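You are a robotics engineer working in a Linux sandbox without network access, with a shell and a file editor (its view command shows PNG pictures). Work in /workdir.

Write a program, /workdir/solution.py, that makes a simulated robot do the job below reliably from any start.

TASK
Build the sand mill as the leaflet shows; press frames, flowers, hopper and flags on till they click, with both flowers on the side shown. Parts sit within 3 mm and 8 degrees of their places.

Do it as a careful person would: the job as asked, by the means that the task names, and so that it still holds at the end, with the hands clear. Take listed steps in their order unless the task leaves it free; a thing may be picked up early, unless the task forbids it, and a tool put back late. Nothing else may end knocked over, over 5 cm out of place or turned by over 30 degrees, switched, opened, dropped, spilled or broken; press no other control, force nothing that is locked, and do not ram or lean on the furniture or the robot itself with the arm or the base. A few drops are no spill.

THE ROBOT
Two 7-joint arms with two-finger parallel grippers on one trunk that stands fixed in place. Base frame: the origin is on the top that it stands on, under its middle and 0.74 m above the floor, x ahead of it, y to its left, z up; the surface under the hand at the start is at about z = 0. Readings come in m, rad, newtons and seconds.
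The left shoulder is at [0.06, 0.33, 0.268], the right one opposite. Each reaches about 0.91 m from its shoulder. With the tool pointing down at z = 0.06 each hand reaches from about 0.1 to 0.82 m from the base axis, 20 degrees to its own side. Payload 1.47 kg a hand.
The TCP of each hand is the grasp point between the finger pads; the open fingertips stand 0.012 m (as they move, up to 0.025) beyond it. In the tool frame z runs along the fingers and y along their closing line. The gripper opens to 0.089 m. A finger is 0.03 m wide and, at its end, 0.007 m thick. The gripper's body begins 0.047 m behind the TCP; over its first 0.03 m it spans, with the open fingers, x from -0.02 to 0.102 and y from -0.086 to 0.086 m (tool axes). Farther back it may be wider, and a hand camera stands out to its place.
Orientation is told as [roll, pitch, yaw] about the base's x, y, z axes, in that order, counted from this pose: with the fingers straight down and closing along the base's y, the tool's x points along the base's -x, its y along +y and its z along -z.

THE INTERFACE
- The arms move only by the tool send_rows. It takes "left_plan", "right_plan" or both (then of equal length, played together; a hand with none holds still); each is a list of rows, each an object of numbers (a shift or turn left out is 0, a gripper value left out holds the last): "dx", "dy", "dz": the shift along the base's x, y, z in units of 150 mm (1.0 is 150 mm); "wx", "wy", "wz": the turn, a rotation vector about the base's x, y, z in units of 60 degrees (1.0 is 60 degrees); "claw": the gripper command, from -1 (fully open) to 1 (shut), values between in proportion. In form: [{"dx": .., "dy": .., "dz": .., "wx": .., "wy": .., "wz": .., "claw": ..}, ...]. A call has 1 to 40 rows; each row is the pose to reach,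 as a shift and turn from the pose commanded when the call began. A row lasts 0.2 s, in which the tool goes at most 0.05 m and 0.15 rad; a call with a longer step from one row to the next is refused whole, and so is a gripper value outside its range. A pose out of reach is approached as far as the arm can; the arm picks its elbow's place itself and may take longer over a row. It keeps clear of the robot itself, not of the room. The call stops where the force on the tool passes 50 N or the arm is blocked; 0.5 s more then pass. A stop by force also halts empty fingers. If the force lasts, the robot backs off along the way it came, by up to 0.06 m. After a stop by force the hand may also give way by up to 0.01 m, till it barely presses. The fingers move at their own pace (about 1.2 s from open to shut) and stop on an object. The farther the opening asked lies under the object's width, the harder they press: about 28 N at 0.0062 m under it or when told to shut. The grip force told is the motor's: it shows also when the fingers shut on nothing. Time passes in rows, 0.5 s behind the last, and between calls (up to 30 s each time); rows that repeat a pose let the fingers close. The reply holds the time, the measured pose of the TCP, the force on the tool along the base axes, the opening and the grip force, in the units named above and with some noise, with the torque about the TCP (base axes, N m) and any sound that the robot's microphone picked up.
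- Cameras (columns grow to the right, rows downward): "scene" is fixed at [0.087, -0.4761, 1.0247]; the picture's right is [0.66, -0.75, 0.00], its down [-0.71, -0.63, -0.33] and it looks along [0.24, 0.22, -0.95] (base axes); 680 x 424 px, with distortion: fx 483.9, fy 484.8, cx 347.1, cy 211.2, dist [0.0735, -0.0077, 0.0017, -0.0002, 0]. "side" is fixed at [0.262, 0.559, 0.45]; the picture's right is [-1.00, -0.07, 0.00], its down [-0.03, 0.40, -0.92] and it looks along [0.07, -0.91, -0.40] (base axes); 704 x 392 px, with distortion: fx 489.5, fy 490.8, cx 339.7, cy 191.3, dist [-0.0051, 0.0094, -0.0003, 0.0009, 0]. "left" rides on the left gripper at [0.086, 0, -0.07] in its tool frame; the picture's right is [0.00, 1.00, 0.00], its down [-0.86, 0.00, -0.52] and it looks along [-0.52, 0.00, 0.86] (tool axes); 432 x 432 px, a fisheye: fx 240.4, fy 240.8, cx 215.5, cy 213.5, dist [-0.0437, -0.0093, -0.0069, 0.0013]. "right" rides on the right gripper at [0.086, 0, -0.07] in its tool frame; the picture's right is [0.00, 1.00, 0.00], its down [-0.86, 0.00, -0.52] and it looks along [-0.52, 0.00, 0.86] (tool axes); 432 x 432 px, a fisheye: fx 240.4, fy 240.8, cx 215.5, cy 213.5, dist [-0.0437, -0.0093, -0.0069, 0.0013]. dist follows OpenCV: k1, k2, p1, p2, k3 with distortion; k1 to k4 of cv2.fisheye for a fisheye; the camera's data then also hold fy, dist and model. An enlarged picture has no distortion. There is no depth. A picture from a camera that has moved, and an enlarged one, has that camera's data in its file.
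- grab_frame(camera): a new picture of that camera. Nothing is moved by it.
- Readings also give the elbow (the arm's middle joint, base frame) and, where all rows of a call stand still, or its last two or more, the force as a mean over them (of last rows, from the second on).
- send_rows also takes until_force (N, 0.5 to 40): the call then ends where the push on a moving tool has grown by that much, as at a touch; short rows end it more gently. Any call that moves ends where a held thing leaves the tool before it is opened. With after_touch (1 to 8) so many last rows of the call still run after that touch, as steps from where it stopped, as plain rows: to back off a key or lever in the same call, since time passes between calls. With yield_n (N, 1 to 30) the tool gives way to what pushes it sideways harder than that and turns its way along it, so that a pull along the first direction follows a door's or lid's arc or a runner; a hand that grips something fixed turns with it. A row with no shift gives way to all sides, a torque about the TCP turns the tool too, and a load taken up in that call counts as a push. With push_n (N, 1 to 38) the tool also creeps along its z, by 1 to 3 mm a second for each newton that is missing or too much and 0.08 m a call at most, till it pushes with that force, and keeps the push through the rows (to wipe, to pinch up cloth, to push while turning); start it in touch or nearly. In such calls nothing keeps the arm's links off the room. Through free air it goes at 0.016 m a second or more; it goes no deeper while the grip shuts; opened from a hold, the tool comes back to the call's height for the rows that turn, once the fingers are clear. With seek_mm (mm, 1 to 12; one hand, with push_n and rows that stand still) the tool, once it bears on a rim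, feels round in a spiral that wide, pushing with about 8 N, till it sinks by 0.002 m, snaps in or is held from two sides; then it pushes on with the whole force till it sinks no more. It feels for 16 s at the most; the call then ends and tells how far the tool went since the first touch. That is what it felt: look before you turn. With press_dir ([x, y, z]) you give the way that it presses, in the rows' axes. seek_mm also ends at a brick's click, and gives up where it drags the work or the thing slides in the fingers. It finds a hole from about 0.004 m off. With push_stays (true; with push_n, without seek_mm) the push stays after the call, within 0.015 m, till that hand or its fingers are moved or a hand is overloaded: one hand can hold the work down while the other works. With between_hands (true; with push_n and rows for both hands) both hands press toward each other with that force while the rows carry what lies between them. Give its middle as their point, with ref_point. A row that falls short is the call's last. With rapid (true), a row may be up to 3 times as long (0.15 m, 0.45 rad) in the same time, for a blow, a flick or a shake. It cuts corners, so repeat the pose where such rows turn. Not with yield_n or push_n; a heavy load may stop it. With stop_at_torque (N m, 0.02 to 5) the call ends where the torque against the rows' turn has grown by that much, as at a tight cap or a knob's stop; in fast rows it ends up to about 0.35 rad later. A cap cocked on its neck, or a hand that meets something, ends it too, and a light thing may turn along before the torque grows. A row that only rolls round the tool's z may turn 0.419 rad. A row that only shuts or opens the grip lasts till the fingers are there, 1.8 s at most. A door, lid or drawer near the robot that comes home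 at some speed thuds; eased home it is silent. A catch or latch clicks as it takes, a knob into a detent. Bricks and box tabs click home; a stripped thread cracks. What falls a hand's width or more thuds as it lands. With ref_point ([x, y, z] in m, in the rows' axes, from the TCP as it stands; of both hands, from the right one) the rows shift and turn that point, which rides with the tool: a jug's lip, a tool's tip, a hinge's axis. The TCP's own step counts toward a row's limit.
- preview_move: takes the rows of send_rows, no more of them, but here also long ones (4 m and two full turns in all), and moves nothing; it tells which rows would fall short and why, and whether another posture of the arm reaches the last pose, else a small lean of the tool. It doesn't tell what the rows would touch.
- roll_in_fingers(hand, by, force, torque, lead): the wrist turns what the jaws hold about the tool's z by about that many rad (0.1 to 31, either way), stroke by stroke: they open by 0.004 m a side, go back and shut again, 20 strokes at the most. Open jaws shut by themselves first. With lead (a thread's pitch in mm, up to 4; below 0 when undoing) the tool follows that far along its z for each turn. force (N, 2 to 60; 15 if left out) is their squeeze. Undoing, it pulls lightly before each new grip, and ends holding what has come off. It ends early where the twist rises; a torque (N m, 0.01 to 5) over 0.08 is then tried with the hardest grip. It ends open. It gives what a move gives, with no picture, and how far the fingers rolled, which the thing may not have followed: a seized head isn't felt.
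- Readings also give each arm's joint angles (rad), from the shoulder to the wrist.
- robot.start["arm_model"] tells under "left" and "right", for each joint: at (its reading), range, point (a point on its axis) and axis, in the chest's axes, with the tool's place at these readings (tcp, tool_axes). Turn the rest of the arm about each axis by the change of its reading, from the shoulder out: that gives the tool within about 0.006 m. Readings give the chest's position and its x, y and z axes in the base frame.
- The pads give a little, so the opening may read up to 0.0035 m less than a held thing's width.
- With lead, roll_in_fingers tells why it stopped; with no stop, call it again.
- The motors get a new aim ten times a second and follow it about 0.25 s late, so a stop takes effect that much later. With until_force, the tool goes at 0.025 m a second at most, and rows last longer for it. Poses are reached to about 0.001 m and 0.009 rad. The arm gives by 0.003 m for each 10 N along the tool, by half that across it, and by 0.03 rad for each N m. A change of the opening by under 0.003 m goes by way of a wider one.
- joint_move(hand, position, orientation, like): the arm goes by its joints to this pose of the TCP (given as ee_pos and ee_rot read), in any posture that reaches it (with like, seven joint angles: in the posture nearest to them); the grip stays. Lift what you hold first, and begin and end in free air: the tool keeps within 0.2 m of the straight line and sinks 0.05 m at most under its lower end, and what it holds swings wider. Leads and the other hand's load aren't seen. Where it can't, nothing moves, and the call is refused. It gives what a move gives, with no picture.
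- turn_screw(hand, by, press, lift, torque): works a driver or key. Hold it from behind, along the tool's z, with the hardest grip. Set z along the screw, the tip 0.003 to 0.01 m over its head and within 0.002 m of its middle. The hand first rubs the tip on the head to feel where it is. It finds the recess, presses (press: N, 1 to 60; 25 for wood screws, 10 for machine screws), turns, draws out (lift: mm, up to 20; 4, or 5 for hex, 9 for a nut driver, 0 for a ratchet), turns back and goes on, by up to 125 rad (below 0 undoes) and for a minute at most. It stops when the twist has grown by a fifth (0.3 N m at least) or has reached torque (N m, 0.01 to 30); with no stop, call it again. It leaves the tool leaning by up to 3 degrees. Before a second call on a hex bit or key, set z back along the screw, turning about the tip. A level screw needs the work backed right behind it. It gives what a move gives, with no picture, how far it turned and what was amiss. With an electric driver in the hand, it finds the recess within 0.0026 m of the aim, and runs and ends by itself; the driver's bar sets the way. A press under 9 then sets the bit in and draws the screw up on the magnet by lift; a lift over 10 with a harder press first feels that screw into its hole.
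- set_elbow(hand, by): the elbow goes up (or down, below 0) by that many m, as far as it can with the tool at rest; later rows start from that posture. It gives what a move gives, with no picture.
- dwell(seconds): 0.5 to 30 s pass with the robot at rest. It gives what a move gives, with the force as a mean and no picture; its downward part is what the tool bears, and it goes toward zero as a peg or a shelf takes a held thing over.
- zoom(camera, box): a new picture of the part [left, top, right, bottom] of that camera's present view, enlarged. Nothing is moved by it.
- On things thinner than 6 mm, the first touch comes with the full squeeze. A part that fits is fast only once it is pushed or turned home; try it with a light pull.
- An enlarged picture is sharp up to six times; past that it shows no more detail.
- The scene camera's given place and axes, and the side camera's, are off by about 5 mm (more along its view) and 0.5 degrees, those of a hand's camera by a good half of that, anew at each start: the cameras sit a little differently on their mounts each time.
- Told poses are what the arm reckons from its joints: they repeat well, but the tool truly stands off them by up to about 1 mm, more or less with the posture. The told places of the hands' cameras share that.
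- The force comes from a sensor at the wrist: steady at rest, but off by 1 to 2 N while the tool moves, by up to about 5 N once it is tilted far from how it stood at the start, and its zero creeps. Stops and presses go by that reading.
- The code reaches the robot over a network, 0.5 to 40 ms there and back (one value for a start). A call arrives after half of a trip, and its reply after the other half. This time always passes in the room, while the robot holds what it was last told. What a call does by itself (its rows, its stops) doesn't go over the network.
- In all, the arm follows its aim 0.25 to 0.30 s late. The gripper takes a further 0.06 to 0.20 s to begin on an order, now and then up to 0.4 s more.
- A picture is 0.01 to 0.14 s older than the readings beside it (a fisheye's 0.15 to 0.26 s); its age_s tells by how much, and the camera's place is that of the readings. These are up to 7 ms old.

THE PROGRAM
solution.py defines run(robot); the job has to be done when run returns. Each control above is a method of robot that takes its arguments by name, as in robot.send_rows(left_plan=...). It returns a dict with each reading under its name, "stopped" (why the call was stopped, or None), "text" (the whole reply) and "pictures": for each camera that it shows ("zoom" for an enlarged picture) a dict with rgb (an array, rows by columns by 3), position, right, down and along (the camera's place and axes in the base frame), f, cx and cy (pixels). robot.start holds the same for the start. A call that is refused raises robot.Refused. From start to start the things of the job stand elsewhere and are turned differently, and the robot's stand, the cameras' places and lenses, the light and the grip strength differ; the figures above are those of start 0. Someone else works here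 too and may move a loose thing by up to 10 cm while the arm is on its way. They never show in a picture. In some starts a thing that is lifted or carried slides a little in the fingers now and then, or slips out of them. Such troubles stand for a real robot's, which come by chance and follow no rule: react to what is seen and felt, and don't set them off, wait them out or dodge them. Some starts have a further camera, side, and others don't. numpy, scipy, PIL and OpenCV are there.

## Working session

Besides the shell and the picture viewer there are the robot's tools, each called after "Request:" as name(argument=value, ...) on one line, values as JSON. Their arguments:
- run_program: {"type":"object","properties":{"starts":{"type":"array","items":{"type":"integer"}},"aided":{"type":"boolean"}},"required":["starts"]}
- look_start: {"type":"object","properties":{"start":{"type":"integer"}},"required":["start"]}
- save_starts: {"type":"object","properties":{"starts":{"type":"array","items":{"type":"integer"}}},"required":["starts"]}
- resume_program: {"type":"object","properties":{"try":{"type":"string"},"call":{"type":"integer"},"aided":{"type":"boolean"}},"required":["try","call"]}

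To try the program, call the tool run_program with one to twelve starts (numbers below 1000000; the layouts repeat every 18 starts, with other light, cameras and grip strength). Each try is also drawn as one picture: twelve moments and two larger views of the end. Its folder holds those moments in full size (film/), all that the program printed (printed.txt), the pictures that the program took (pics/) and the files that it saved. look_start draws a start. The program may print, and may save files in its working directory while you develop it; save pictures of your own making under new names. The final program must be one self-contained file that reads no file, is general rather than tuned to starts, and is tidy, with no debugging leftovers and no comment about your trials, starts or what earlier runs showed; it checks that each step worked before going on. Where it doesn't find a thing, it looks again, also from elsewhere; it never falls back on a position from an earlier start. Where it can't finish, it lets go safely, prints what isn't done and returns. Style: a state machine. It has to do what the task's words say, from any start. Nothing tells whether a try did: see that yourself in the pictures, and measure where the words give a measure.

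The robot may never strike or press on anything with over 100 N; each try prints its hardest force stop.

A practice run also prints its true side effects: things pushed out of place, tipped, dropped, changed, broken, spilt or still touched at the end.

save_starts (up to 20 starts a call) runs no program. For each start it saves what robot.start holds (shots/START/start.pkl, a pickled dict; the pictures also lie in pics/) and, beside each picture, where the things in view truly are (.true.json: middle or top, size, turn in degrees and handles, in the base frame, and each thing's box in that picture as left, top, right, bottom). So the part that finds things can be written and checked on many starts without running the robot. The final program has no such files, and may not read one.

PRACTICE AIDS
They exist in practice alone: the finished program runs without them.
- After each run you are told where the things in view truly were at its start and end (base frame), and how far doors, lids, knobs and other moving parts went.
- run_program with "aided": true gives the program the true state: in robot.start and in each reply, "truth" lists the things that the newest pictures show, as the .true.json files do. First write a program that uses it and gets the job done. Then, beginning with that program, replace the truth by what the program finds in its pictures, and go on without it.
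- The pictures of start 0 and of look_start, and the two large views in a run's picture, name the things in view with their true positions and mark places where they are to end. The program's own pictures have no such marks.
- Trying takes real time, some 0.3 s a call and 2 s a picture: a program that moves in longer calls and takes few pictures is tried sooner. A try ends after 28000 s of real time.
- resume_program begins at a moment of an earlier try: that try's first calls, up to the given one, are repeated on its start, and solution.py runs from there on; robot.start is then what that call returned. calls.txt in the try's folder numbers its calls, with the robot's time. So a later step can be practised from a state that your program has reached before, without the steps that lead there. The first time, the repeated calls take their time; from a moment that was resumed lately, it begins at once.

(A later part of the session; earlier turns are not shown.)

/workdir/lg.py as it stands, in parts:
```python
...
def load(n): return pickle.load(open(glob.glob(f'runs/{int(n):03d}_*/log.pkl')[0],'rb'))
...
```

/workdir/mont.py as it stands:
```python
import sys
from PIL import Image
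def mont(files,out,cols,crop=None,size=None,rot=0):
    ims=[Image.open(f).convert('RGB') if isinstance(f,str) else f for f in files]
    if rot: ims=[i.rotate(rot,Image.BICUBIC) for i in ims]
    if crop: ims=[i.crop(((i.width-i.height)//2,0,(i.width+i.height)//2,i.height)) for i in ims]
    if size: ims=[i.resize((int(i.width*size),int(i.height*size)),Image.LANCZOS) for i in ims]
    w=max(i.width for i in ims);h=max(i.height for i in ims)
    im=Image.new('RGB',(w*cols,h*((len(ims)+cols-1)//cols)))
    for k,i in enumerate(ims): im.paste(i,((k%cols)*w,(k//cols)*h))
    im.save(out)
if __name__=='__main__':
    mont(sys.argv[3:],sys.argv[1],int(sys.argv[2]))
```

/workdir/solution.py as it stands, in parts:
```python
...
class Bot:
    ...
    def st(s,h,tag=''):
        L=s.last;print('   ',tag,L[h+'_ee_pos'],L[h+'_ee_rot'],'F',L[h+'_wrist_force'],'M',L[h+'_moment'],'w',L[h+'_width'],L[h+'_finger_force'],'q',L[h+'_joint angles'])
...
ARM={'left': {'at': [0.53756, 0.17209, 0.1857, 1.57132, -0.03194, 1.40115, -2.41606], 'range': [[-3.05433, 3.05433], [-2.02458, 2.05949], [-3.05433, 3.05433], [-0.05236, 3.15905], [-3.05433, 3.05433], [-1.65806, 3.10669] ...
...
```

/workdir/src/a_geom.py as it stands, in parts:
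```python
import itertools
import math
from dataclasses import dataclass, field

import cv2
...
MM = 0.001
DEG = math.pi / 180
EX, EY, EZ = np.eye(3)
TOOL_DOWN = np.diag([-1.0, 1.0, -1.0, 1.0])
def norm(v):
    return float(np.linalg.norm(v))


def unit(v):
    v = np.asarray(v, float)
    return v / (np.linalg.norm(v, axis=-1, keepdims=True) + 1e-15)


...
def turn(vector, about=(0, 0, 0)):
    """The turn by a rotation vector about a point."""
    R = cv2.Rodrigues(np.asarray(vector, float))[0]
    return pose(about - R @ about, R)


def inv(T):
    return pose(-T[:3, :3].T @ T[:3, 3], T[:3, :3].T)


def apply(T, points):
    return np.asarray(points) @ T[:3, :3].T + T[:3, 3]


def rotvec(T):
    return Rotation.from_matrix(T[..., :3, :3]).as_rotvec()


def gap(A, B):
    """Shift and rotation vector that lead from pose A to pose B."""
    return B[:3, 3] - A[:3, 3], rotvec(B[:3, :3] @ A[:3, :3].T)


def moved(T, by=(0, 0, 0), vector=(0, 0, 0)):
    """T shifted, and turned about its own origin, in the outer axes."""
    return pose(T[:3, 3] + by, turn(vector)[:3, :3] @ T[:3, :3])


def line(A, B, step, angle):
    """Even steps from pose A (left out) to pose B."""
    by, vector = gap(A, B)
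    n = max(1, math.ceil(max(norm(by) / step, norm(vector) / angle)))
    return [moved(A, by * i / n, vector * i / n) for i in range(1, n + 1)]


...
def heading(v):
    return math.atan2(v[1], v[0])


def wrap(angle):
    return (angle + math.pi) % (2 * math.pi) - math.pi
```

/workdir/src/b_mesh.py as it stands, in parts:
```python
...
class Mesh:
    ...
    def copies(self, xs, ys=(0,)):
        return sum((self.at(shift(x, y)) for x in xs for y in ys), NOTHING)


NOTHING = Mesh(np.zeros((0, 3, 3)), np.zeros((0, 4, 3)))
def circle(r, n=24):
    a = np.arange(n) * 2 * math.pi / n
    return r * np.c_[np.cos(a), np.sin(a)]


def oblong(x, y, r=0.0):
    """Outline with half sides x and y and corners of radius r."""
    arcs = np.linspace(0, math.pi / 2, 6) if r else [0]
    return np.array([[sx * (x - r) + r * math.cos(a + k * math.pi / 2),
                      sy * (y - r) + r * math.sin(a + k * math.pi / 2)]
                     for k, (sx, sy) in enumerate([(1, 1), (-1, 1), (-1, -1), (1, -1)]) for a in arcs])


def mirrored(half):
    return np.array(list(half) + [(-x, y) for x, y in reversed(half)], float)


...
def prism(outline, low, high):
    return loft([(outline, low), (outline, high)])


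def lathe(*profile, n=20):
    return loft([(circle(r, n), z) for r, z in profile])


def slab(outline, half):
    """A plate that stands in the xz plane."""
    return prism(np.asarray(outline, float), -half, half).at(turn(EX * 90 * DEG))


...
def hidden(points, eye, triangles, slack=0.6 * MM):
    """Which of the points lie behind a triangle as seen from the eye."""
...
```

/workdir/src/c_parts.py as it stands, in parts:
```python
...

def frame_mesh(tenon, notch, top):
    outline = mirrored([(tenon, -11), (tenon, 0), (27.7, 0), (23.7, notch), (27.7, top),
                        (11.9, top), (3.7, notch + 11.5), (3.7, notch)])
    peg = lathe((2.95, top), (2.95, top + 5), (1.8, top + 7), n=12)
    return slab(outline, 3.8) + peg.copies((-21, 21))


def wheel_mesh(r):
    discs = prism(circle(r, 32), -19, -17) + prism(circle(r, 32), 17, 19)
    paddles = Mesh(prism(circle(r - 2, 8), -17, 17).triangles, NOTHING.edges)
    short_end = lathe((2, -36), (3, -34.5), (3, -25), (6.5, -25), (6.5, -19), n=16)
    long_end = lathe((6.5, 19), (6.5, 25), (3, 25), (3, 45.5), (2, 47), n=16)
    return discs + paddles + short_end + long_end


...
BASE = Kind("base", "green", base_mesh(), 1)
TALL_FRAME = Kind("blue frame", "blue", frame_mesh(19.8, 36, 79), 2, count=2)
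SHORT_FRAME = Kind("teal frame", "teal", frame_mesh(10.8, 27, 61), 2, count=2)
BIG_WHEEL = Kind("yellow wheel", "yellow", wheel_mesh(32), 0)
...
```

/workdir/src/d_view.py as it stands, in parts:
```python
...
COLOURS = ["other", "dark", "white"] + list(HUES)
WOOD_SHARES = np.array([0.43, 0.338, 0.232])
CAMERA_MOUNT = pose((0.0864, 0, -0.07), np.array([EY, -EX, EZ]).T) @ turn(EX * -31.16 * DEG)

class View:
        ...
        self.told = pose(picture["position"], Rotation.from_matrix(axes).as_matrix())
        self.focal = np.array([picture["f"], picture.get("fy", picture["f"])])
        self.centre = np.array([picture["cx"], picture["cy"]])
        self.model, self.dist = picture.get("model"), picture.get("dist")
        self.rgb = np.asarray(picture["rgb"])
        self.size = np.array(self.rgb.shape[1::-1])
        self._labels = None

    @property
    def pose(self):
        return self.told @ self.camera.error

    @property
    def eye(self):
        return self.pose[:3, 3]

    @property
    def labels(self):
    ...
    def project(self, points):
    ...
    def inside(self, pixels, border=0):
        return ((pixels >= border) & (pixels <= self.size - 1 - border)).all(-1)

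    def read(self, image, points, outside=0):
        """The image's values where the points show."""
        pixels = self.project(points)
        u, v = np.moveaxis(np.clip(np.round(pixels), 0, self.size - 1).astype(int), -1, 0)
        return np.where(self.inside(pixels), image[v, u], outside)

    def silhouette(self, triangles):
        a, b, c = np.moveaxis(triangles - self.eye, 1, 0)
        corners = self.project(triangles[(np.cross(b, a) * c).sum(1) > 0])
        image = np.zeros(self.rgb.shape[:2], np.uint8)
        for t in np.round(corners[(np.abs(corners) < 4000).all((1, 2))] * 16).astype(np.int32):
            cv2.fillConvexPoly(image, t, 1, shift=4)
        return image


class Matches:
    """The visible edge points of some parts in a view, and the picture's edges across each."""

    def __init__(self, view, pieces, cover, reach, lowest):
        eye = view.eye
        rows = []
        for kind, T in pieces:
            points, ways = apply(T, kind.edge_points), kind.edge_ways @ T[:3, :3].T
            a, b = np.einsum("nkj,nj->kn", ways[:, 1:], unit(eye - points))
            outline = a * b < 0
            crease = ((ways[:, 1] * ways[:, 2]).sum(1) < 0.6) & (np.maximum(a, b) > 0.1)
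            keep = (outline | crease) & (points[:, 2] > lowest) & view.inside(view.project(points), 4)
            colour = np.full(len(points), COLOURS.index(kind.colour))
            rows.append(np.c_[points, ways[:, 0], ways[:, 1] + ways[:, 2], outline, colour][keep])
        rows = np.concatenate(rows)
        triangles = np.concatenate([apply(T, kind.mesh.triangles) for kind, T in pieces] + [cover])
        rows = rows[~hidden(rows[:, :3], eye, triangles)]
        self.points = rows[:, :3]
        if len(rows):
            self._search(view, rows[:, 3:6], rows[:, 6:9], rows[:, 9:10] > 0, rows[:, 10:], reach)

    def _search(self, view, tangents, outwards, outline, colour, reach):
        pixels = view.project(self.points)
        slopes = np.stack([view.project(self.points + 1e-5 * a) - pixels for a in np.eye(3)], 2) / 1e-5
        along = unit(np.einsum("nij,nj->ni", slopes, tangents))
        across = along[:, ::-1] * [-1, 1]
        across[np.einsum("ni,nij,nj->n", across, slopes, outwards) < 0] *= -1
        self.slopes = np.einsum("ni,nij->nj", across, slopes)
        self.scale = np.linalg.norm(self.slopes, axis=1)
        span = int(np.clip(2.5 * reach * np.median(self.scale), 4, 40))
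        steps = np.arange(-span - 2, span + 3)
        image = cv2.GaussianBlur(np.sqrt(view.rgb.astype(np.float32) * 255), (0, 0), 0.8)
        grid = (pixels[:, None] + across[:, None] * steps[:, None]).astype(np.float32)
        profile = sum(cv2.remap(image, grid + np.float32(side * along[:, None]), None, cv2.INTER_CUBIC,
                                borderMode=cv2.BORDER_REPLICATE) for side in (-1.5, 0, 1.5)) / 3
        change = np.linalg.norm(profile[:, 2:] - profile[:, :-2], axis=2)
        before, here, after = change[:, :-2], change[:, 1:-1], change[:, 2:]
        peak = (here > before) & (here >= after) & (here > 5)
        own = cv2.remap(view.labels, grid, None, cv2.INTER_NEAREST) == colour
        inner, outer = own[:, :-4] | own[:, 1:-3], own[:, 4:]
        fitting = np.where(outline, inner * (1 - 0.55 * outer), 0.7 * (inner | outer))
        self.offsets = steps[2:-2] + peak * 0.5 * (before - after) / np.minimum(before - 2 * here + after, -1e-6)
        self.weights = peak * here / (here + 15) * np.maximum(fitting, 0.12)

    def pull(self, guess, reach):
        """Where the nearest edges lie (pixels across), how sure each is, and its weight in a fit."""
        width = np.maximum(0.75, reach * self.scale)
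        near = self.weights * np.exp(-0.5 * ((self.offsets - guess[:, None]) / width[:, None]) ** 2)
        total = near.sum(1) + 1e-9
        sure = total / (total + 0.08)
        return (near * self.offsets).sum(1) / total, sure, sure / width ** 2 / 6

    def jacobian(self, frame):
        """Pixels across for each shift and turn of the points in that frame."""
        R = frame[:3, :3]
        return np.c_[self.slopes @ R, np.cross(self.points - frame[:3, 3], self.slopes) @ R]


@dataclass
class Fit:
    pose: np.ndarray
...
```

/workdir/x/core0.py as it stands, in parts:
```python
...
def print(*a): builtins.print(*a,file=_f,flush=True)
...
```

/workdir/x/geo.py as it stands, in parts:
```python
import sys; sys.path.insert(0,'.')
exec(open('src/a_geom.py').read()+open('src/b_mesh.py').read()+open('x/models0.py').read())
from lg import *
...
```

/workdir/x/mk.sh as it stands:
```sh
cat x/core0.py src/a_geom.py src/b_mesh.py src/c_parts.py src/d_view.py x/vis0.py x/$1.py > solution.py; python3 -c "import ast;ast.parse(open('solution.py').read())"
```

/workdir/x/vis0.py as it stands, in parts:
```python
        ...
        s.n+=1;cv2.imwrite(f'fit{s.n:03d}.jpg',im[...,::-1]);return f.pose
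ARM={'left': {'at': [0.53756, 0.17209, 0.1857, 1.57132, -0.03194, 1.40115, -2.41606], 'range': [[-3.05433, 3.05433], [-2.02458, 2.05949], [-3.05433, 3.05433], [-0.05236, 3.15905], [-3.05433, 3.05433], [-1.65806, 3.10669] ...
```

```bash
cd /workdir && python3 - <<'EOF'
import re
s=open('src/c_parts.py').read()
a=s.index('def frame_mesh');b=s.index('def wheel_mesh')
s=s[:a]+'''def frame_mesh(tenon, notch, top):
    outline = mirrored([(tenon, -10), (tenon, 0), (27.8, 0), (23.8, notch), (27.8, top),
                        (12, top), (3.8, notch + 11.5), (3.8, notch)])
    peg = lathe((2.95, top), (2.95, top + 5.6), (1.8, top + 7.2), n=12)
    return slab(outline, 3.85) + peg.copies((-21, 21))


'''+s[b:]
s=s.replace('frame_mesh(19.8, 36, 79)','frame_mesh(19.8, 36.6, 79.8)').replace('frame_mesh(10.8, 27, 61)','frame_mesh(10.8, 27.8, 61.8)')
open('src/c_parts.py','w').write(s)

s=open('src/d_view.py').read()
a=s.index('CAMERA_MOUNT');b=s.index('    @property\n    def pose')
s=s[:a]+'''

class Camera:
    """What is learnt about a camera: how it sits off its told place, and its white balance."""

    sigma = (3, 3, 3, 0.35, 0.35, 0.35)

    def __init__(self):
        self.error = np.eye(4)
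        self.gains = np.ones(3)

    def nudge(self, change):
        self.error = self.error @ change


class View:
    """A picture with its camera, and the grippers (triangles) and arms (balls) that may hide things in it."""

    def __init__(self, picture, camera, triangles=NOTHING.triangles, balls=np.zeros((0, 4))):
        self.camera, self.triangles, self.balls = camera, triangles, balls
        axes = np.c_[picture["right"], picture["down"], picture["along"]]
        self.told = pose(picture["position"], Rotation.from_matrix(axes).as_matrix())
        self.sigma = (0.3, 0.3, 0.3, 0.06, 0.06, 0.06)
        self.focal = np.array([picture["f"], picture.get("fy", picture["f"])])
        self.centre = np.array([picture["cx"], picture["cy"]])
        self.model, self.dist = picture.get("model"), picture.get("dist")
        self.rgb = np.asarray(picture["rgb"])
        self.size = np.array(self.rgb.shape[1::-1])
        self._labels = None

    def nudge(self, change):
        self.told = self.told @ change

'''+s[b:]
s=s.replace('''    def silhouette(self, triangles):''','''    def shows(self, points, triangles=NOTHING.triangles):
        """Which points lie in the picture, hidden neither by the robot nor by the triangles."""
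        eye = self.eye
        rays, centres = points - eye, self.balls[:, :3] - eye
        share = np.clip(rays @ centres.T / (rays ** 2).sum(1)[:, None], 0, 1)
        clear = (np.linalg.norm(share[..., None] * rays[:, None] - centres, axis=2) > self.balls[:, 3]).all(1)
        clear &= self.inside(self.project(points), 4)
        clear[clear] = ~hidden(points[clear], eye, np.concatenate([triangles, self.triangles]))
        return clear

    def silhouette(self, triangles):''')
a=s.index('    def __init__(self, view, pieces, cover');b=s.index('    def _search')
s=s[:a]+'''    def __init__(self, view, body, cover, reach):
        eye = view.eye
        rows = []
        for kind, T in body.pieces:
            points, ways = apply(T, kind.edge_points), kind.edge_ways @ T[:3, :3].T
            a, b = np.einsum("nkj,nj->kn", ways[:, 1:], unit(eye - points))
            outline = a * b < 0
            crease = ((ways[:, 1] * ways[:, 2]).sum(1) < 0.6) & (np.maximum(a, b) > 0.1)
            colour = np.full(len(points), COLOURS.index(kind.colour))
            rows.append(np.c_[points, ways[:, 0], ways[:, 1] + ways[:, 2], outline, colour][outline | crease])
        rows = np.concatenate(rows)
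        rows = rows[view.shows(rows[:, :3], cover)]
        self.points = rows[:, :3]
        if len(rows):
            self._search(view, rows[:, 3:6], rows[:, 6:9], rows[:, 9:10] > 0, rows[:, 10:], reach)

'''+s[b:]
s=s.replace("sure, sure / width ** 2 / 6","sure, sure / width ** 2 / max(6, len(sure) / 40)")
a=s.index('@dataclass\nclass Fit')
s=s[:a]+'''class Body:
    """Pieces (kind, pose) that move as one in a fit.

    sigma tells how far they may be off (mm and degrees) along and about the axes of the frame.
    After a fit, score is the share of their visible edge that the pictures confirm.
    """

    def __init__(self, pieces, sigma, frame=None):
        self.pieces, self.sigma = list(pieces), sigma
        kind, T = self.pieces[0]
        self.frame = pose(apply(T, kind.middle)) if frame is None else frame
        self.score, self.points = 0.0, 0

    @property
    def pose(self):
        return self.pieces[0][1]

    def nudge(self, change):
        motion = self.frame @ change @ inv(self.frame)
        self.pieces = [(kind, motion @ T) for kind, T in self.pieces]
        self.frame = self.frame @ change


def triangles_of(pieces):
    return np.concatenate([NOTHING.triangles] + [apply(T, kind.mesh.triangles) for kind, T in pieces])


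def fit(bodies, views, others=(), reach=2.5 * MM, cameras=()):
    """Move the bodies (and the cameras' mounts, if given) till their edges lie on those of the views.

    The other pieces only hide things.
    """
    views = [copy.copy(view) for view in views if view.labels is not None]
    unknowns = [*bodies, *views, *cameras]
    column = {id(thing): slice(6 * i, 6 * i + 6) for i, thing in enumerate(unknowns)}
    sigma = np.maximum([thing.sigma for thing in unknowns], 1e-3) * np.repeat([MM, DEG], 3)
    stiffness, state = sigma.ravel() ** -2.0, np.zeros(sigma.size)
    for width in np.geomspace(reach, 0.25 * MM, 2 + int(math.log2(reach / (0.25 * MM)))):
        cover = triangles_of([piece for body in bodies for piece in body.pieces] + list(others))
        terms = []
        for body, view in itertools.product(bodies, views):
            matches = Matches(view, body, cover, width)
            if len(matches.points):
                J = np.zeros((len(matches.points), sigma.size))
                J[:, column[id(body)]] = matches.jacobian(body.frame)
                for thing in (view, view.camera):
                    if id(thing) in column:
                        J[:, column[id(thing)]] = -matches.jacobian(view.pose)
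                terms.append((body, matches, J))
        step = np.zeros(sigma.size)
        for _ in range(8):
            normal, target = np.diag(stiffness), -stiffness * state
            for _, matches, J in terms:
                offsets, _, weights = matches.pull(J @ step, width)
                normal += J.T @ (J * weights[:, None])
                target += J.T @ (weights * offsets)
            step = np.linalg.solve(normal, target)
        state += step
        for thing, change in zip(unknowns, step.reshape(-1, 6)):
            thing.nudge(pose(change[:3]) @ turn(change[3:]))
    for body in bodies:
        sure = np.concatenate([[]] + [m.pull(J @ step, width)[1] for b, m, J in terms if b is body])
        body.score, body.points = sure.sum() / (len(sure) + 4), len(sure)


'''
open('src/d_view.py','w').write(s)
s=open('src/a_geom.py').read()
s=s.replace('import itertools','import copy\nimport itertools')
open('src/a_geom.py','w').write(s)
EOF
cat > src/e_arm.py <<'EOF'
# ---------------------------------------------------------------------------
# The robot's shape and kinematics
# ---------------------------------------------------------------------------

WIDE_OPEN = 88.8 * MM
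PAD_HALF, PAD_LENGTH = 15 * MM, 36 * MM
# Boxes in mm (x, y and z, each from and to). A finger's count from its pad's tip, the others from the TCP.
FINGER_BOXES = np.array([(-15, 15, 0, 7, -38, 0), (-9, 9, 0, 12, -38, -10), (-15, 15, 3, 19, -54, -38),
                         (-10, 10, 10, 34, -69, -48)])
PALM_BOXES = np.array([(-22, 22, -53, 53, -77, -47), (-32, 32, -53, 53, -110, -77), (-39, 39, -50, 50, -150, -110),
                       (66, 104, -16, 16, -100, -58), (30, 80, -6, 6, -120, -85)])
# Balls in the base frame (centre and radius) that hold the stand between the arms.
TRUNK_BALLS = np.array([(0, 0, 0.02, 0.055), (0, 0, 0.06, 0.055), (0, 0, 0.1, 0.045), (0.045, 0, 0.105, 0.04),
                        *((-0.02 - 0.01 * i, 0, 0.14 + 0.04 * i, 0.035) for i in range(16))])


def tip_reach(width):
    """How far the fingertips stand beyond the TCP: their linkage swings on an arc."""
    return math.sqrt((55 * MM) ** 2 - (width / 2 - 8.9 * MM) ** 2) - 30 * MM


def gripper_boxes(width):
    """The gripper at that opening as boxes in the tool frame: n x 3 axes x (from, to)."""
    finger = FINGER_BOXES.reshape(-1, 3, 2) * MM + np.array([0, width / 2, tip_reach(width)])[:, None]
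    other = finger.copy()
    other[:, 1] = -finger[:, 1, ::-1]
    links = np.array([(-10, 10), (-42, 42), (-85, -44)]) * MM + np.outer(EY, (-width / 2, width / 2))
    return np.concatenate([finger, other, [links], PALM_BOXES.reshape(-1, 3, 2) * MM])


def box_corners(boxes):
    return np.array([corner for box in boxes for corner in itertools.product(*box)])


def box_triangles(boxes, margin=0.0):
    return np.concatenate([
        prism(oblong(*(np.ptp(box[:2], axis=1) / 2 + margin)) + box[:2].mean(1), box[2, 0] - margin,
              box[2, 1] + margin).triangles for box in boxes])


def box_balls(boxes, size):
    """Balls that fill the boxes, one for each cell of about that size."""
    balls = []
    for box in boxes:
        cells = np.ceil(np.ptp(box, axis=1) / size - 1e-6).astype(int)
        side = np.ptp(box, axis=1) / cells
        centres = box[:, 0] + (np.indices(cells).reshape(3, -1).T + 0.5) * side
        balls.append(np.c_[centres, np.full(len(centres), 0.42 * norm(side))])
    return np.concatenate(balls)


def box_distance(boxes, points):
    """For each point, the distance to the nearest box (below 0 inside)."""
    beyond = np.abs(points[:, None] - boxes.mean(2)) - np.ptp(boxes, axis=2) / 2
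    return (np.linalg.norm(np.maximum(beyond, 0), axis=2) + np.minimum(beyond.max(2), 0)).min(1)


def ball_gaps(a, b):
    """The gaps between two sets of balls: ... x len(a) x len(b)."""
    return np.linalg.norm(a[..., None, :3] - b[..., None, :, :3], axis=-1) - a[..., None, 3] - b[..., None, :, 3]


class Arm:
    """One arm's kinematics. Postures are arrays of seven angles, and may come many at once."""

    def __init__(self, model, chest):
        self.known = np.array(model["at"])
        self.limits = np.array(model["range"])
        self.points = apply(chest, model["point"])
        self.axes = unit(np.array(model["axis"]) @ chest[:3, :3].T)
        self.tool = chest @ pose(model["tcp"], Rotation.from_matrix(np.array(model["tool_axes"]).T).as_matrix())
        self.shoulder = self.points[1]
        self._crosses = np.array([np.cross(np.eye(3), axis) for axis in self.axes])
        self._wrap_in_balls()

    def _wrap_in_balls(self):
        shoulder, upper, elbow, wrist, flange = self.points[[1, 2, 3, 5, 6]]
        rise, side, out, across = unit(upper - shoulder), *self.axes[[1, 3, 5]]
        fore = self.axes[4] * np.sign(self.axes[4] @ (wrist - elbow))
        along = self.tool[:3, 2]
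        balls = [(0, shoulder * [1, 1, 0] - 0.025 * EZ, 0.07)]
        balls += [(0, shoulder * [1, 1, share], 0.055) for share in np.linspace(0.15, 1, 7)]
        balls += [(1, shoulder + side * d, 0.06) for d in (0.04, 0.08)]
        balls += [(2, shoulder + rise * a + side * d, 0.056) for a, d in ((0.06, 0.075), (0.12, 0.045), (0.18, 0.005))]
        balls += [(3, upper - 0.06 * rise, 0.054), (3, elbow, 0.056), (3, elbow - 0.06 * out, 0.056)]
        balls += [(4, (elbow + wrist - 0.24 * fore) / 2 - 0.06 * out, 0.052), (4, wrist - 0.23 * fore - 0.025 * out, 0.052)]
        balls += [(5, wrist - fore * a + across * d, 0.046) for a, d in ((0.175, 0), (0.125, 0.01), (0.065, 0.035), (0, 0.04))]
        balls += [(6, wrist - 0.01 * across, 0.05)] + [(6, flange - along * a, 0.047) for a in (0.04, 0.075, 0.11, 0.145)]
        self.links = np.array([link for link, _, _ in balls])
        self.centres = np.array([[*centre, 1] for _, centre, _ in balls])
        self.radii = np.array([radius for _, _, radius in balls])

    def motions(self, postures):
        """How the foot and each link have moved from the known posture: ... x 8 x 4 x 4."""
        angles = (np.asarray(postures) - self.known)[..., None, None]
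        joints = np.zeros(angles.shape[:-2] + (4, 4))
        joints[..., :3, :3] = np.sin(angles) * self._crosses + (1 - np.cos(angles)) * (self._crosses @ self._crosses)
        joints[..., :3, 3] = -np.einsum("...ij,...j->...i", joints[..., :3, :3], self.points)
        joints += np.eye(4)
        chain = [np.broadcast_to(np.eye(4), joints[..., 0, :, :].shape)]
        for i in range(7):
            chain.append(chain[-1] @ joints[..., i, :, :])
        return np.stack(chain, -3)

    def tool_at(self, postures):
        return self.motions(postures)[..., 7, :, :] @ self.tool

    def balls(self, postures):
        centres = np.einsum("...ij,...j->...i", self.motions(postures)[..., self.links, :, :], self.centres)
        centres[..., 3] = self.radii
        return centres

    def solve(self, goals, seeds, rounds=14):
        """Postures near the seeds that reach the goals, and which of them do so within the joints' ranges.

        The third joint, which swings the elbow sideways, keeps nearly its seed's angle.
        """
        q = np.array(seeds, float)
        freedom = np.array([1, 1, 0.15, 1, 1, 1, 1])
        for _ in range(rounds):
            links = self.motions(q)
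            tools = links[:, 7] @ self.tool
            miss = np.c_[goals[..., :3, 3] - tools[:, :3, 3],
                         0.3 * rotvec(goals[..., :3, :3] @ tools[:, :3, :3].swapaxes(1, 2))]
            if np.abs(miss).max() < 1e-4:
                break
            axes = np.einsum("nkij,kj->nki", links[:, :7, :3, :3], self.axes)
            points = np.einsum("nkij,kj->nki", links[:, :7, :3, :3], self.points) + links[:, :7, :3, 3]
            J = np.concatenate([np.cross(axes, tools[:, None, :3, 3] - points), 0.3 * axes], 2) * freedom[:, None]
            step = (J @ np.linalg.solve(J.swapaxes(1, 2) @ J + 1e-4 * np.eye(6), miss[..., None]))[..., 0] * freedom
            q += step / np.maximum(1, np.abs(step).max(1, keepdims=True) / 0.7)
        q[:, ::2] = wrap(q[:, ::2])
        within = ((q > self.limits[:, 0] + 0.1) & (q < self.limits[:, 1] - 0.1)).all(1)
        return q, within & (np.abs(miss).max(1) < 1e-3)

    def strain(self, q):
        """How awkward postures are."""
        spare = np.minimum(q - self.limits[:, 0], self.limits[:, 1] - q)
        straight_wrist = np.maximum(0, 0.45 - np.abs(q[..., 5]))
        return (0.8 * np.abs(q[..., 2]) + 0.25 * np.abs(q[..., 4]) + 0.08 * np.abs(q[..., 6]) + 3 * straight_wrist
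                + 3 * np.maximum(0, 0.35 - spare).sum(-1) + 1.5 * np.maximum(0, 1.1 - q[..., 3]))

    def postures(self, goal):
        """The different postures that reach the goal, the easiest first."""
        bearing = heading(goal[:3, 3] - 0.2 * goal[:3, 2] - self.shoulder) * np.sign(self.axes[0, 2])
        seeds = np.array([(bearing - 0.7 * elbow, 0, elbow, 2, roll, 1.2, 0)
                          for elbow in (0, -0.7, 0.7) for roll in (0, -1.6, 1.6)])
        left_over = rotvec(self.tool_at(seeds)[:, :3, :3].swapaxes(1, 2) @ goal[:3, :3])[:, 2]
        seeds[:, 6] = left_over * np.sign(self.axes[6] @ self.tool[:3, 2])
        q, good = self.solve(goal, seeds)
        q = q[good]
        q = q[np.argsort(self.strain(q))]
        return [p for i, p in enumerate(q) if not (np.abs(q[:i] - p).max(1, initial=0) < 0.3).any()]


EOF
cat > x/ov.py <<'EOF'
import sys,pickle
sys.path.insert(0,'.')
for f in 'a_geom b_mesh c_parts d_view e_arm'.split(): exec(open(f'src/{f}.py').read())
from mont import mont
from PIL import Image
import time
ims=[]
for i,c in [(1,'scene'),(4,'scene'),(6,'scene'),(17,'scene'),(10,'scene'),(0,'side'),(4,'side'),(7,'side')]:
    s=pickle.load(open(f'shots/{i}/start.pkl','rb'))
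    v=View(s['pictures'][c],Camera());im=v.rgb.copy();m=np.zeros(im.shape[:2],np.uint8)
    B=[TRUNK_BALLS]
    for h in('left','right'):
        arm=Arm(s['arm_model'][h],pose(s['chest position'],np.array(s['chest axes']).T))
        q=np.array(s[h+'_joint angles']);T=arm.tool_at(q)
        t=time.time();P=arm.postures(T);print(i,h,len(P),time.time()-t,np.round(P[0],2) if P else None)
        g=box_balls(gripper_boxes(.0888),.03);g[:,:3]=apply(T,g[:,:3]);B+=[arm.balls(q),g]
    for b in np.concatenate(B):
        r=unit(b[:3]-v.eye);u=unit(np.cross(r,EX));w=np.cross(r,u)
        if apply(inv(v.pose),b[:3])[2]<.1: continue
        cv2.fillPoly(m,[v.project(b[:3]+circle(b[3])@np.array([u,w])).astype(np.int32)],1)
    im[cv2.morphologyEx(m,cv2.MORPH_GRADIENT,np.ones((2,2)))>0]=(255,0,0)
    ims.append(Image.fromarray(im))
print(len(g))
mont(ims[:6],'a.png',3,size=.9)
EOF
python3 x/ov.py
```

```text
1 left 3 0.002279043197631836 [ 0.48  0.01 -0.    1.89 -0.    1.24 -2.67]
1 right 2 0.001932382583618164 [ 0.82 -0.38 -0.72  2.23 -0.26  1.21 -2.9 ]
4 left 3 0.001931905746459961 [ 0.85  0.06 -0.    1.72  0.    1.36 -2.3 ]
4 right 3 0.0020923614501953125 [-0.58 -0.38 -0.    2.12  0.    1.4   2.56]
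6 left 3 0.002014636993408203 [ 0.71  0.19 -0.    1.76  0.    1.19 -2.44]
6 right 2 0.0018382072448730469 [-0.3  -0.43  0.01  2.15  0.01  1.43  2.85]
17 left 3 0.0024776458740234375 [ 0.84  0.05  0.    1.82 -0.    1.27 -2.3 ]
17 right 2 0.002322673797607422 [-0.95 -0.73  0.59  2.22  0.38  1.56  2.65]
10 left 3 0.0019347667694091797 [ 0.64  0.08  0.    1.87 -0.    1.18 -2.51]
10 right 2 0.0017924308776855469 [-0.96 -0.53  0.71  2.32  0.36  1.27  2.71]
0 left 3 0.0018451213836669922 [ 0.7   0.17 -0.    1.57  0.    1.4  -2.44]
0 right 3 0.0017180442810058594 [-1.55 -0.64  0.    2.5  -0.    1.28  1.59]
4 left 3 0.0018177032470703125 [ 0.85  0.06 -0.    1.72  0.    1.36 -2.3 ]
4 right 3 0.0017802715301513672 [-0.58 -0.38 -0.    2.12  0.    1.4   2.56]
7 left 3 0.001998424530029297 [ 0.73 -0.11 -0.    1.92  0.    1.34 -2.41]
7 right 2 0.0019903182983398438 [-1.04 -0.88  0.56  2.26  0.42  1.67  2.52]
90
```

View /workdir/a.png

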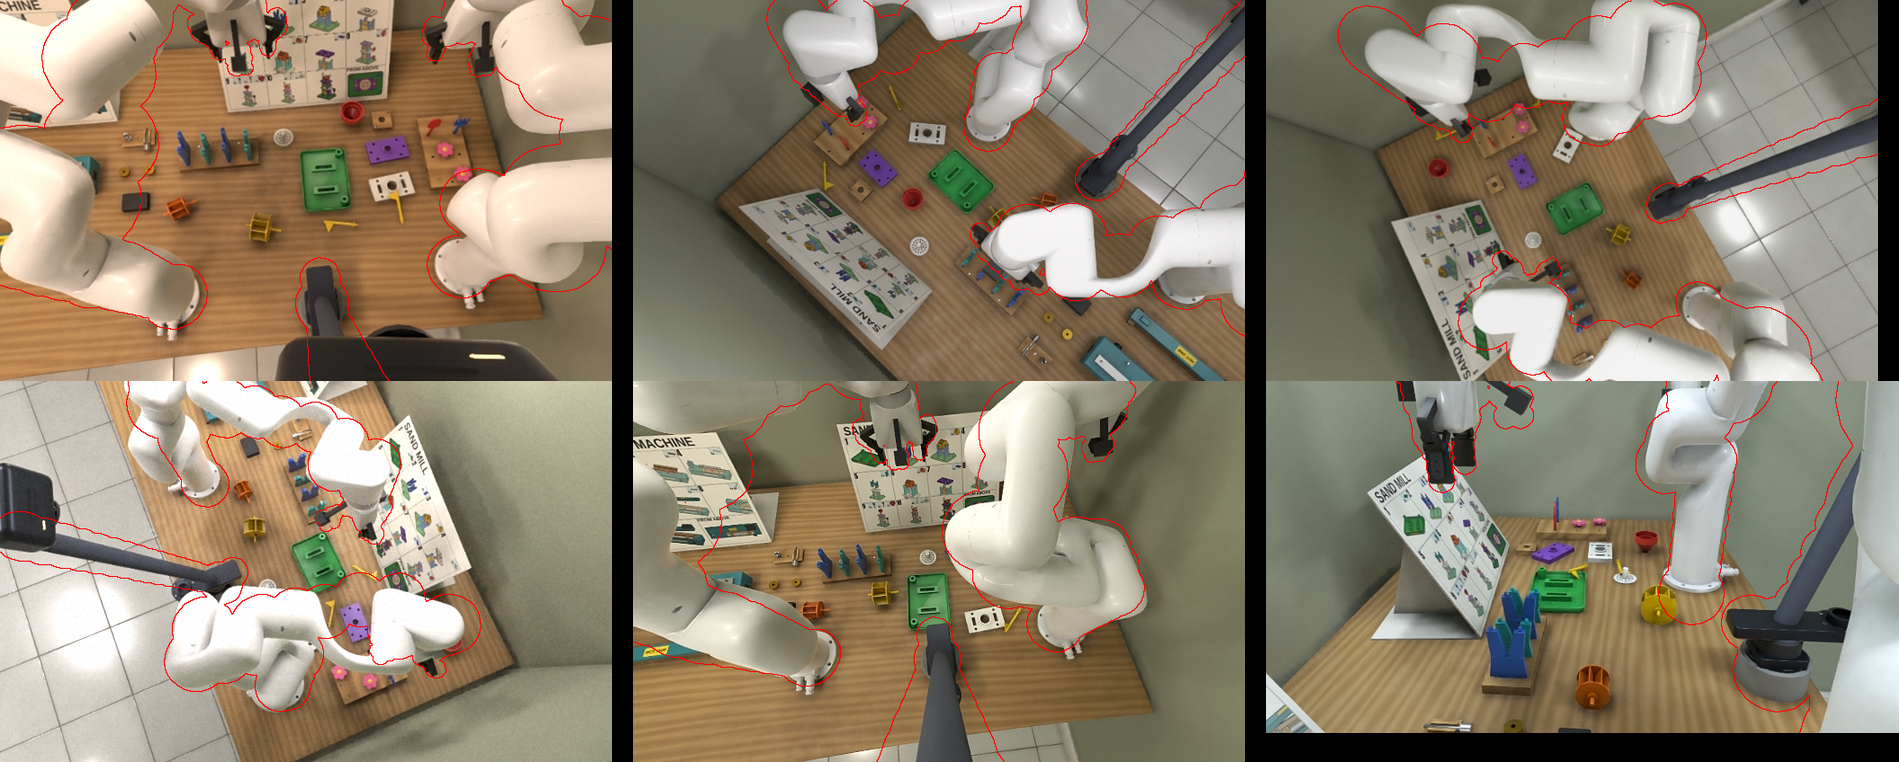

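```bash
cd /workdir && python3 - <<'EOF'
s=open('src/e_arm.py').read()
a=s.index("        balls += [(5, wrist");b=s.index("        self.links =")
s=s[:a]+'''        balls += [(5, wrist - fore * a - across * d, r) for a, d, r in (
            (0.19, 0, 0.045), (0.145, 0.005, 0.04), (0.1, 0.035, 0.037), (0.05, 0.06, 0.04), (0, 0.055, 0.046))]
        balls += [(6, wrist, 0.05), (6, (wrist + flange - 0.095 * along) / 2, 0.047)]
        balls += [(6, flange - along * a, 0.046) for a in (0.02, 0.055, 0.09)]
'''+s[b:]
s=s.replace("(-0.02 - 0.01 * i, 0, 0.14 + 0.04 * i, 0.035)","(-0.015 - 0.012 * i, 0, 0.14 + 0.04 * i, 0.035)")
open('src/e_arm.py','w').write(s)
EOF
sed -i "s/for i,c in .*/for i,c in [(2,'scene'),(6,'scene'),(17,'scene'),(13,'scene')]:/; s/mont(ims.*/mont(ims,'a.png',2)/; s/print(i,h,len.*//" x/ov.py; python3 x/ov.py
```

```text
90
```

View /workdir/a.png

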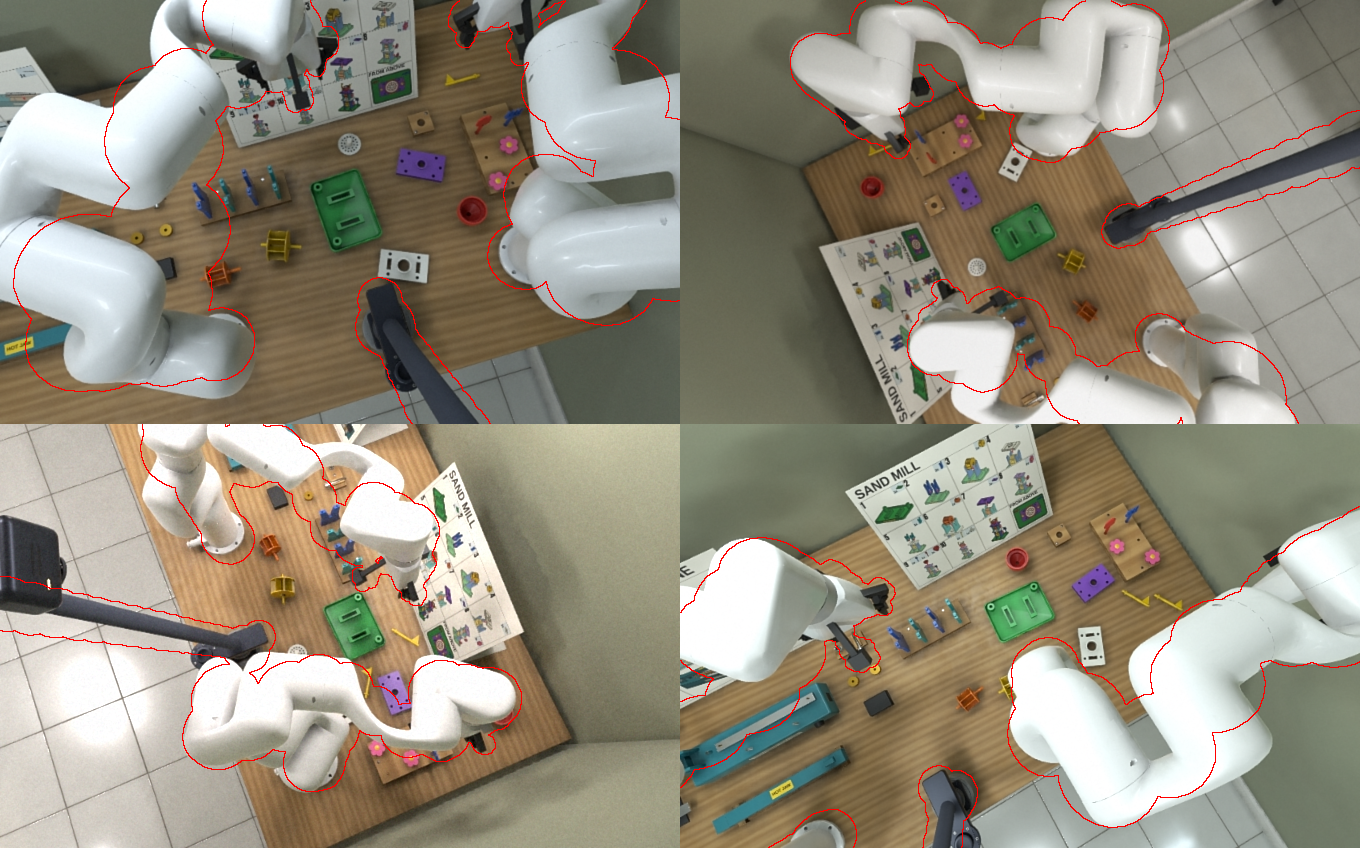

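```bash
cd /workdir && python3 - <<'EOF'
s=open('src/e_arm.py').read()
s=s.replace("rise, side, out, across = unit(upper - shoulder), *self.axes[[1, 3, 5]]","rise, side, out, across = unit(upper - shoulder), *self.axes[[1, 3, 5]] * self.mirror")
s=s.replace("        self.shoulder = self.points[1]\n","        self.shoulder, self.mirror = self.points[1], np.sign(self.axes[0, 2])\n")
s=s.replace("- self.shoulder) * np.sign(self.axes[0, 2])","- self.shoulder) * self.mirror")
open('src/e_arm.py','w').write(s)
EOF
cat > src/f_hand.py <<'EOF'
# ---------------------------------------------------------------------------
# Driving the robot
# ---------------------------------------------------------------------------

class Trouble(Exception):
    """A step did not go as planned."""


class Hand:
    """One arm with its gripper and camera."""

    def __init__(self, rig, name):
        self.rig, self.name = rig, name
        start = rig.robot.start
        self.arm = Arm(start["arm_model"][name], pose(start["chest position"], np.array(start["chest axes"]).T))
        self.camera = Camera()
        self.lens = View(start["pictures"][name], self.camera)
        self.mount = inv(self.pose) @ self.lens.told
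        self.aim = self.pose

    def reading(self, what):
        return np.array(self.rig.readings[f"{self.name}_{what}"], float)

    @property
    def pose(self):
        return pose(self.reading("ee_pos"), Rotation.from_euler("xyz", self.reading("ee_rot")).as_matrix()) @ TOOL_DOWN

    @property
    def posture(self):
        return self.reading("joint angles")

    @property
    def width(self):
        return float(np.clip(self.reading("width"), 0, WIDE_OPEN))

    @property
    def force(self):
        return self.reading("wrist_force")

    def view_from(self, tool):
        """What the camera's geometry would be with the tool at that pose."""
        view = copy.copy(self.lens)
        view.told = tool @ self.mount
        return view

    def rows(self, poses, width=None, **options):
        """Send the poses as rows. Tells why they were stopped, or None."""
        plan = []
        for T in poses:
            by, vector = gap(self.aim, T)
            plan.append(dict(zip(("dx", "dy", "dz", "wx", "wy", "wz"), np.r_[by / 0.15, vector / (60 * DEG)].tolist())))
            if width is not None:
                plan[-1]["claw"] = float(np.clip(1 - 2 * width / WIDE_OPEN, -1, 1))
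        stopped = self.rig.call("send_rows", **{f"{self.name}_plan": plan}, **options)["stopped"]
        self.aim = self.pose if stopped or "push_n" in options else poses[-1]
        return stopped

    def glide(self, *goals, step=25 * MM, width=None, **options):
        """Go in straight lines through the goals. Tells why it was stopped, or None."""
        poses = [T for A, B in zip((self.aim, *goals), goals) for T in line(A, B, step, 0.13)]
        for i in range(0, len(poses), 40):
            stopped = self.rows(poses[i:i + 40], width, **options)
            if stopped:
                return stopped
        return None

    def settle(self, goal, tolerance=0.3 * MM):
        """Come exactly to a nearby pose in free air."""
        for _ in range(3):
            by, vector = gap(self.pose, goal)
            if norm(by) < tolerance and norm(vector) * 0.06 < tolerance:
                break
            self.aim = self.pose
            self.glide(goal, step=10 * MM)
        self.aim = goal

    def push(self, way, force, step=1.5 * MM):
        """Go along the way till the push has grown by that force. Tells whether it did."""
        return bool(self.glide(moved(self.aim, way), step=step, until_force=force))

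    def grip(self, width):
        self.rows([self.aim] * 2, width)

    def jump(self, posture, goal=None):
        """Go by the joints to a posture."""
        goal = self.arm.tool_at(posture) if goal is None else goal
        angles = Rotation.from_matrix((goal @ TOOL_DOWN)[:3, :3]).as_euler("xyz")
        reply = self.rig.call("joint_move", hand=self.name, position=goal[:3, 3].tolist(),
                              orientation=angles.tolist(), like=np.asarray(posture).tolist())
        self.aim = self.pose if reply["stopped"] else goal
        if reply["stopped"]:
            raise Trouble(f"the {self.name} arm was stopped: {reply['stopped']}")


class Rig:
    """The robot: its newest readings, its hands and its cameras."""

    def __init__(self, robot):
        self.robot = robot
        self.readings = dict(robot.start)
        self.clicks = 0
        self.at_rest = True
        self.hands = [Hand(self, "left"), Hand(self, "right")]

    def other(self, hand):
        return self.hands[hand is self.hands[0]]

    def call(self, control, **arguments):
        try:
            reply = getattr(self.robot, control)(**arguments)
        except self.robot.Refused as refusal:
            raise Trouble(f"{control} was refused: {refusal}") from None
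        self.readings.update(reply)
        self.clicks += bool(re.search(r"heard.*(snap|click)", reply["text"]))
        self.at_rest = control in ("dwell", "zoom", "grab_frame")
        return reply

    def view(self, picture, camera):
        grippers = [apply(hand.pose, box_triangles(gripper_boxes(hand.width)[:-2], 1 * MM)) for hand in self.hands]
        balls = [hand.arm.balls(hand.posture) for hand in self.hands]
        return View(picture, camera, np.concatenate(grippers), np.concatenate(balls + [TRUNK_BALLS]))

    def picture(self, control, **arguments):
        if not self.at_rest:
            self.call("dwell", seconds=0.5)
        return next(iter(self.call(control, **arguments)["pictures"].values()))

    def wide_view(self, hand):
        return self.view(self.picture("grab_frame", camera=hand.name), hand.camera)

    def close_view(self, hand, points, margin=8 * MM):
        """An enlarged view of the points from a hand's camera, or None if it does not look their way."""
        lens = hand.view_from(hand.pose)
        pixels = lens.project((np.asarray(points)[:, None] + margin * np.r_[np.eye(3), -np.eye(3)]).reshape(-1, 3))
        pixels = pixels[lens.inside(pixels)]
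        if len(pixels) < 3 * len(points):
            return None
        middle, half = (pixels.min(0) + pixels.max(0)) / 2, np.maximum(np.ptp(pixels, axis=0) / 2, 24)
        box = np.r_[np.maximum(middle - half, 0), np.minimum(middle + half + 1, lens.size)]
        return self.view(self.picture("zoom", camera=hand.name, box=box.astype(int).tolist()), hand.camera)


EOF
cat > x/dev.py <<'EOF'
# ---- dev harness: logging, picture dumps, resume support
import builtins, pickle, time as _time, os
_f=open('out.txt','w')
_t0=_time.time()
def log(*a): builtins.print(*a,file=_f,flush=True)
def P3(T): return '(%s | %s)'%(' '.join('%.1f'%v for v in T[:3,3]/MM),' '.join('%.1f'%v for v in Rotation.from_matrix(T[:3,:3]).as_euler('xyz',degrees=True)))
def D3(A,B):
    d=gap(A,B);return '[%s | %s]'%(' '.join('%.2f'%v for v in d[0]/MM),' '.join('%.2f'%v for v in d[1]/DEG))
import warnings;warnings.filterwarnings('ignore',message='Gimbal')
_call=Rig.call;_N=[0];_last=[_time.time()]
def _logged(self,control,**k):
    t=_time.time();cpu=t-_last[0]
    try: r=_call(self,control,**k)
    except Trouble as e:
        log('   REFUSED',control,e);raise
    _N[0]+=1;_last[0]=_time.time()
    h=k.get('hand') or ('left' if 'left_plan' in k else 'right' if 'right_plan' in k else None)
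    s=f"   #{_N[0]} t={self.readings['clock']} cpu {cpu:.1f} {control} {h or k.get('camera','')} "+' '.join(f'{a}={b}' for a,b in k.items() if a in('until_force','push_n','seek_mm','yield_n','push_stays'))
    if h:
        H=self.hands[h=='right']
        s+=f" {P3(H.pose@TOOL_DOWN)} F{r[h+'_wrist_force']} M{r[h+'_moment']} w{r[h+'_width']*1000:.1f}/{r[h+'_finger_force']:.0f}"
        if control=='joint_move': s+=f" q{np.round(H.posture,2).tolist()} dq {np.abs(H.posture-k['like']).max():.2f}"
    ex=[l for l in r['text'].split('\n') if l and not l.startswith(('left_','right_','chest','clock','left joints','right joints','truth'))] if control not in('zoom','grab_frame') else []
    if control!='dwell' or ex: log(s,*ex)
    return r
Rig.call=_logged
_fit=fit;_K=[0]
def fit(bodies,views,others=(),**k):
    before=[b.pose for b in bodies];t=_time.time()
    _fit(bodies,views,others,**k);_K[0]+=1
    for b,T in zip(bodies,before): log(f'  fit{_K[0]}',b.pieces[0][0].name,'score %.2f n %d'%(b.score,b.points),P3(b.pose),'moved',D3(T,b.pose),'%.1fs'%(_time.time()-t))
    ims=[];cover=triangles_of([p for b in bodies for p in b.pieces]+list(others))
    for v in (getattr(_fit,'views',None) or views)[:4]:
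        im=v.rgb.copy()
        for b in bodies:
            for u in v.project(Matches(v,b,cover,.001).points): cv2.circle(im,tuple(np.round(u*16).astype(int).tolist()),6,(255,0,255),-1,cv2.LINE_AA,4)
        ims.append(cv2.resize(im,(432,432)))
    if ims: cv2.imwrite(f'fit{_K[0]:03d}.jpg',np.concatenate(ims,1)[...,::-1])
EOF
python3 - <<'EOF'
s=open('/workdir/src/a_geom.py').read()
s=s.replace('import math\n','import math\nimport re\n')
open('/workdir/src/a_geom.py','w').write(s)
import pickle
s=pickle.load(open('/workdir/shots/11/start.pkl','rb'))
open('/workdir/x/armmodel.py','w').write('ARM='+repr(s['arm_model'])+'''
def resumed(robot):
    if 'arm_model' in robot.start: return False
    r=robot.dwell(seconds=0.5);st=dict(r);st['arm_model']=ARM;st['pictures']={h:robot.grab_frame(camera=h)['pictures'][h] for h in('left','right')}
    robot.start=st
    return True
''')
EOF
cat > x/mk.sh <<'EOF'
cat src/[a-f]_*.py | sed 's/^    unknowns = \[\*bodies/    _fit.views = views\n&/' > solution.py; cat x/dev.py x/armmodel.py x/man.py x/$1.py >> solution.py; python3 -c "import ast;ast.parse(open('solution.py').read())"
EOF
cat > o.sh <<'EOF'
d=$(ls -d runs/${1:-}* | tail -1); cut -c1-230 $d/out.txt
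EOF
cat shots/11/pics/000_scene.true.json | head -c 900; python3 - <<'EOF'
import pickle
for f in 'a_geom b_mesh c_parts d_view e_arm'.split(): exec(open(f'/workdir/src/{f}.py').read())
s=pickle.load(open('/workdir/shots/11/start.pkl','rb'));v=View(s['pictures']['scene'],Camera())
g=np.stack(np.meshgrid(np.arange(.3,.6,.001),np.arange(-.5,0,.001),[.047]),-1).reshape(-1,3);print(g[np.linalg.norm(v.project(g)-[405,88],axis=1).argmin()])
EOF
```

```text
{"time_s": 0.0, "things": [{"name": "green mill base", "centre": [0.315, -0.055, 0.014], "size": [0.16, 0.115, 0.028], "yaw": -87.0, "tilt": 0, "foot_top_z": [0.0, 0.028], "box": [296, 168, 381, 247]}, {"name": "white mill floor", "centre": [0.184, -0.161, 0.008], "size": [0.1, 0.058, 0.016], "yaw": -100.0, "tilt": 0, "foot_top_z": [0.0, 0.016], "box": [385, 211, 438, 253]}, {"name": "purple mill roof", "centre": [0.357, -0.218, 0.008], "size": [0.1, 0.058, 0.016], "yaw": -6.0, "tilt": 0, "foot_top_z": [0.0, 0.016], "box": [369, 130, 413, 180]}, {"name": "yellow mill wheel", "centre": [0.291, 0.095, 0.031], "size": [0.064, 0.062, 0.083], "yaw": -175.0, "tilt": 90, "foot_top_z": [-0.007, 0.069], "box": [266, 234, 301, 270]}, {"name": "orange mill wheel", "centre": [0.215, 0.213, 0.023], "size": [0.048, 0.047, 0.083], "yaw": -160.0, "tilt": 90, "foot_top_z": [-0.005, 0.052], "box": [236, 2[ 0.461 -0.323  0.047]
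```

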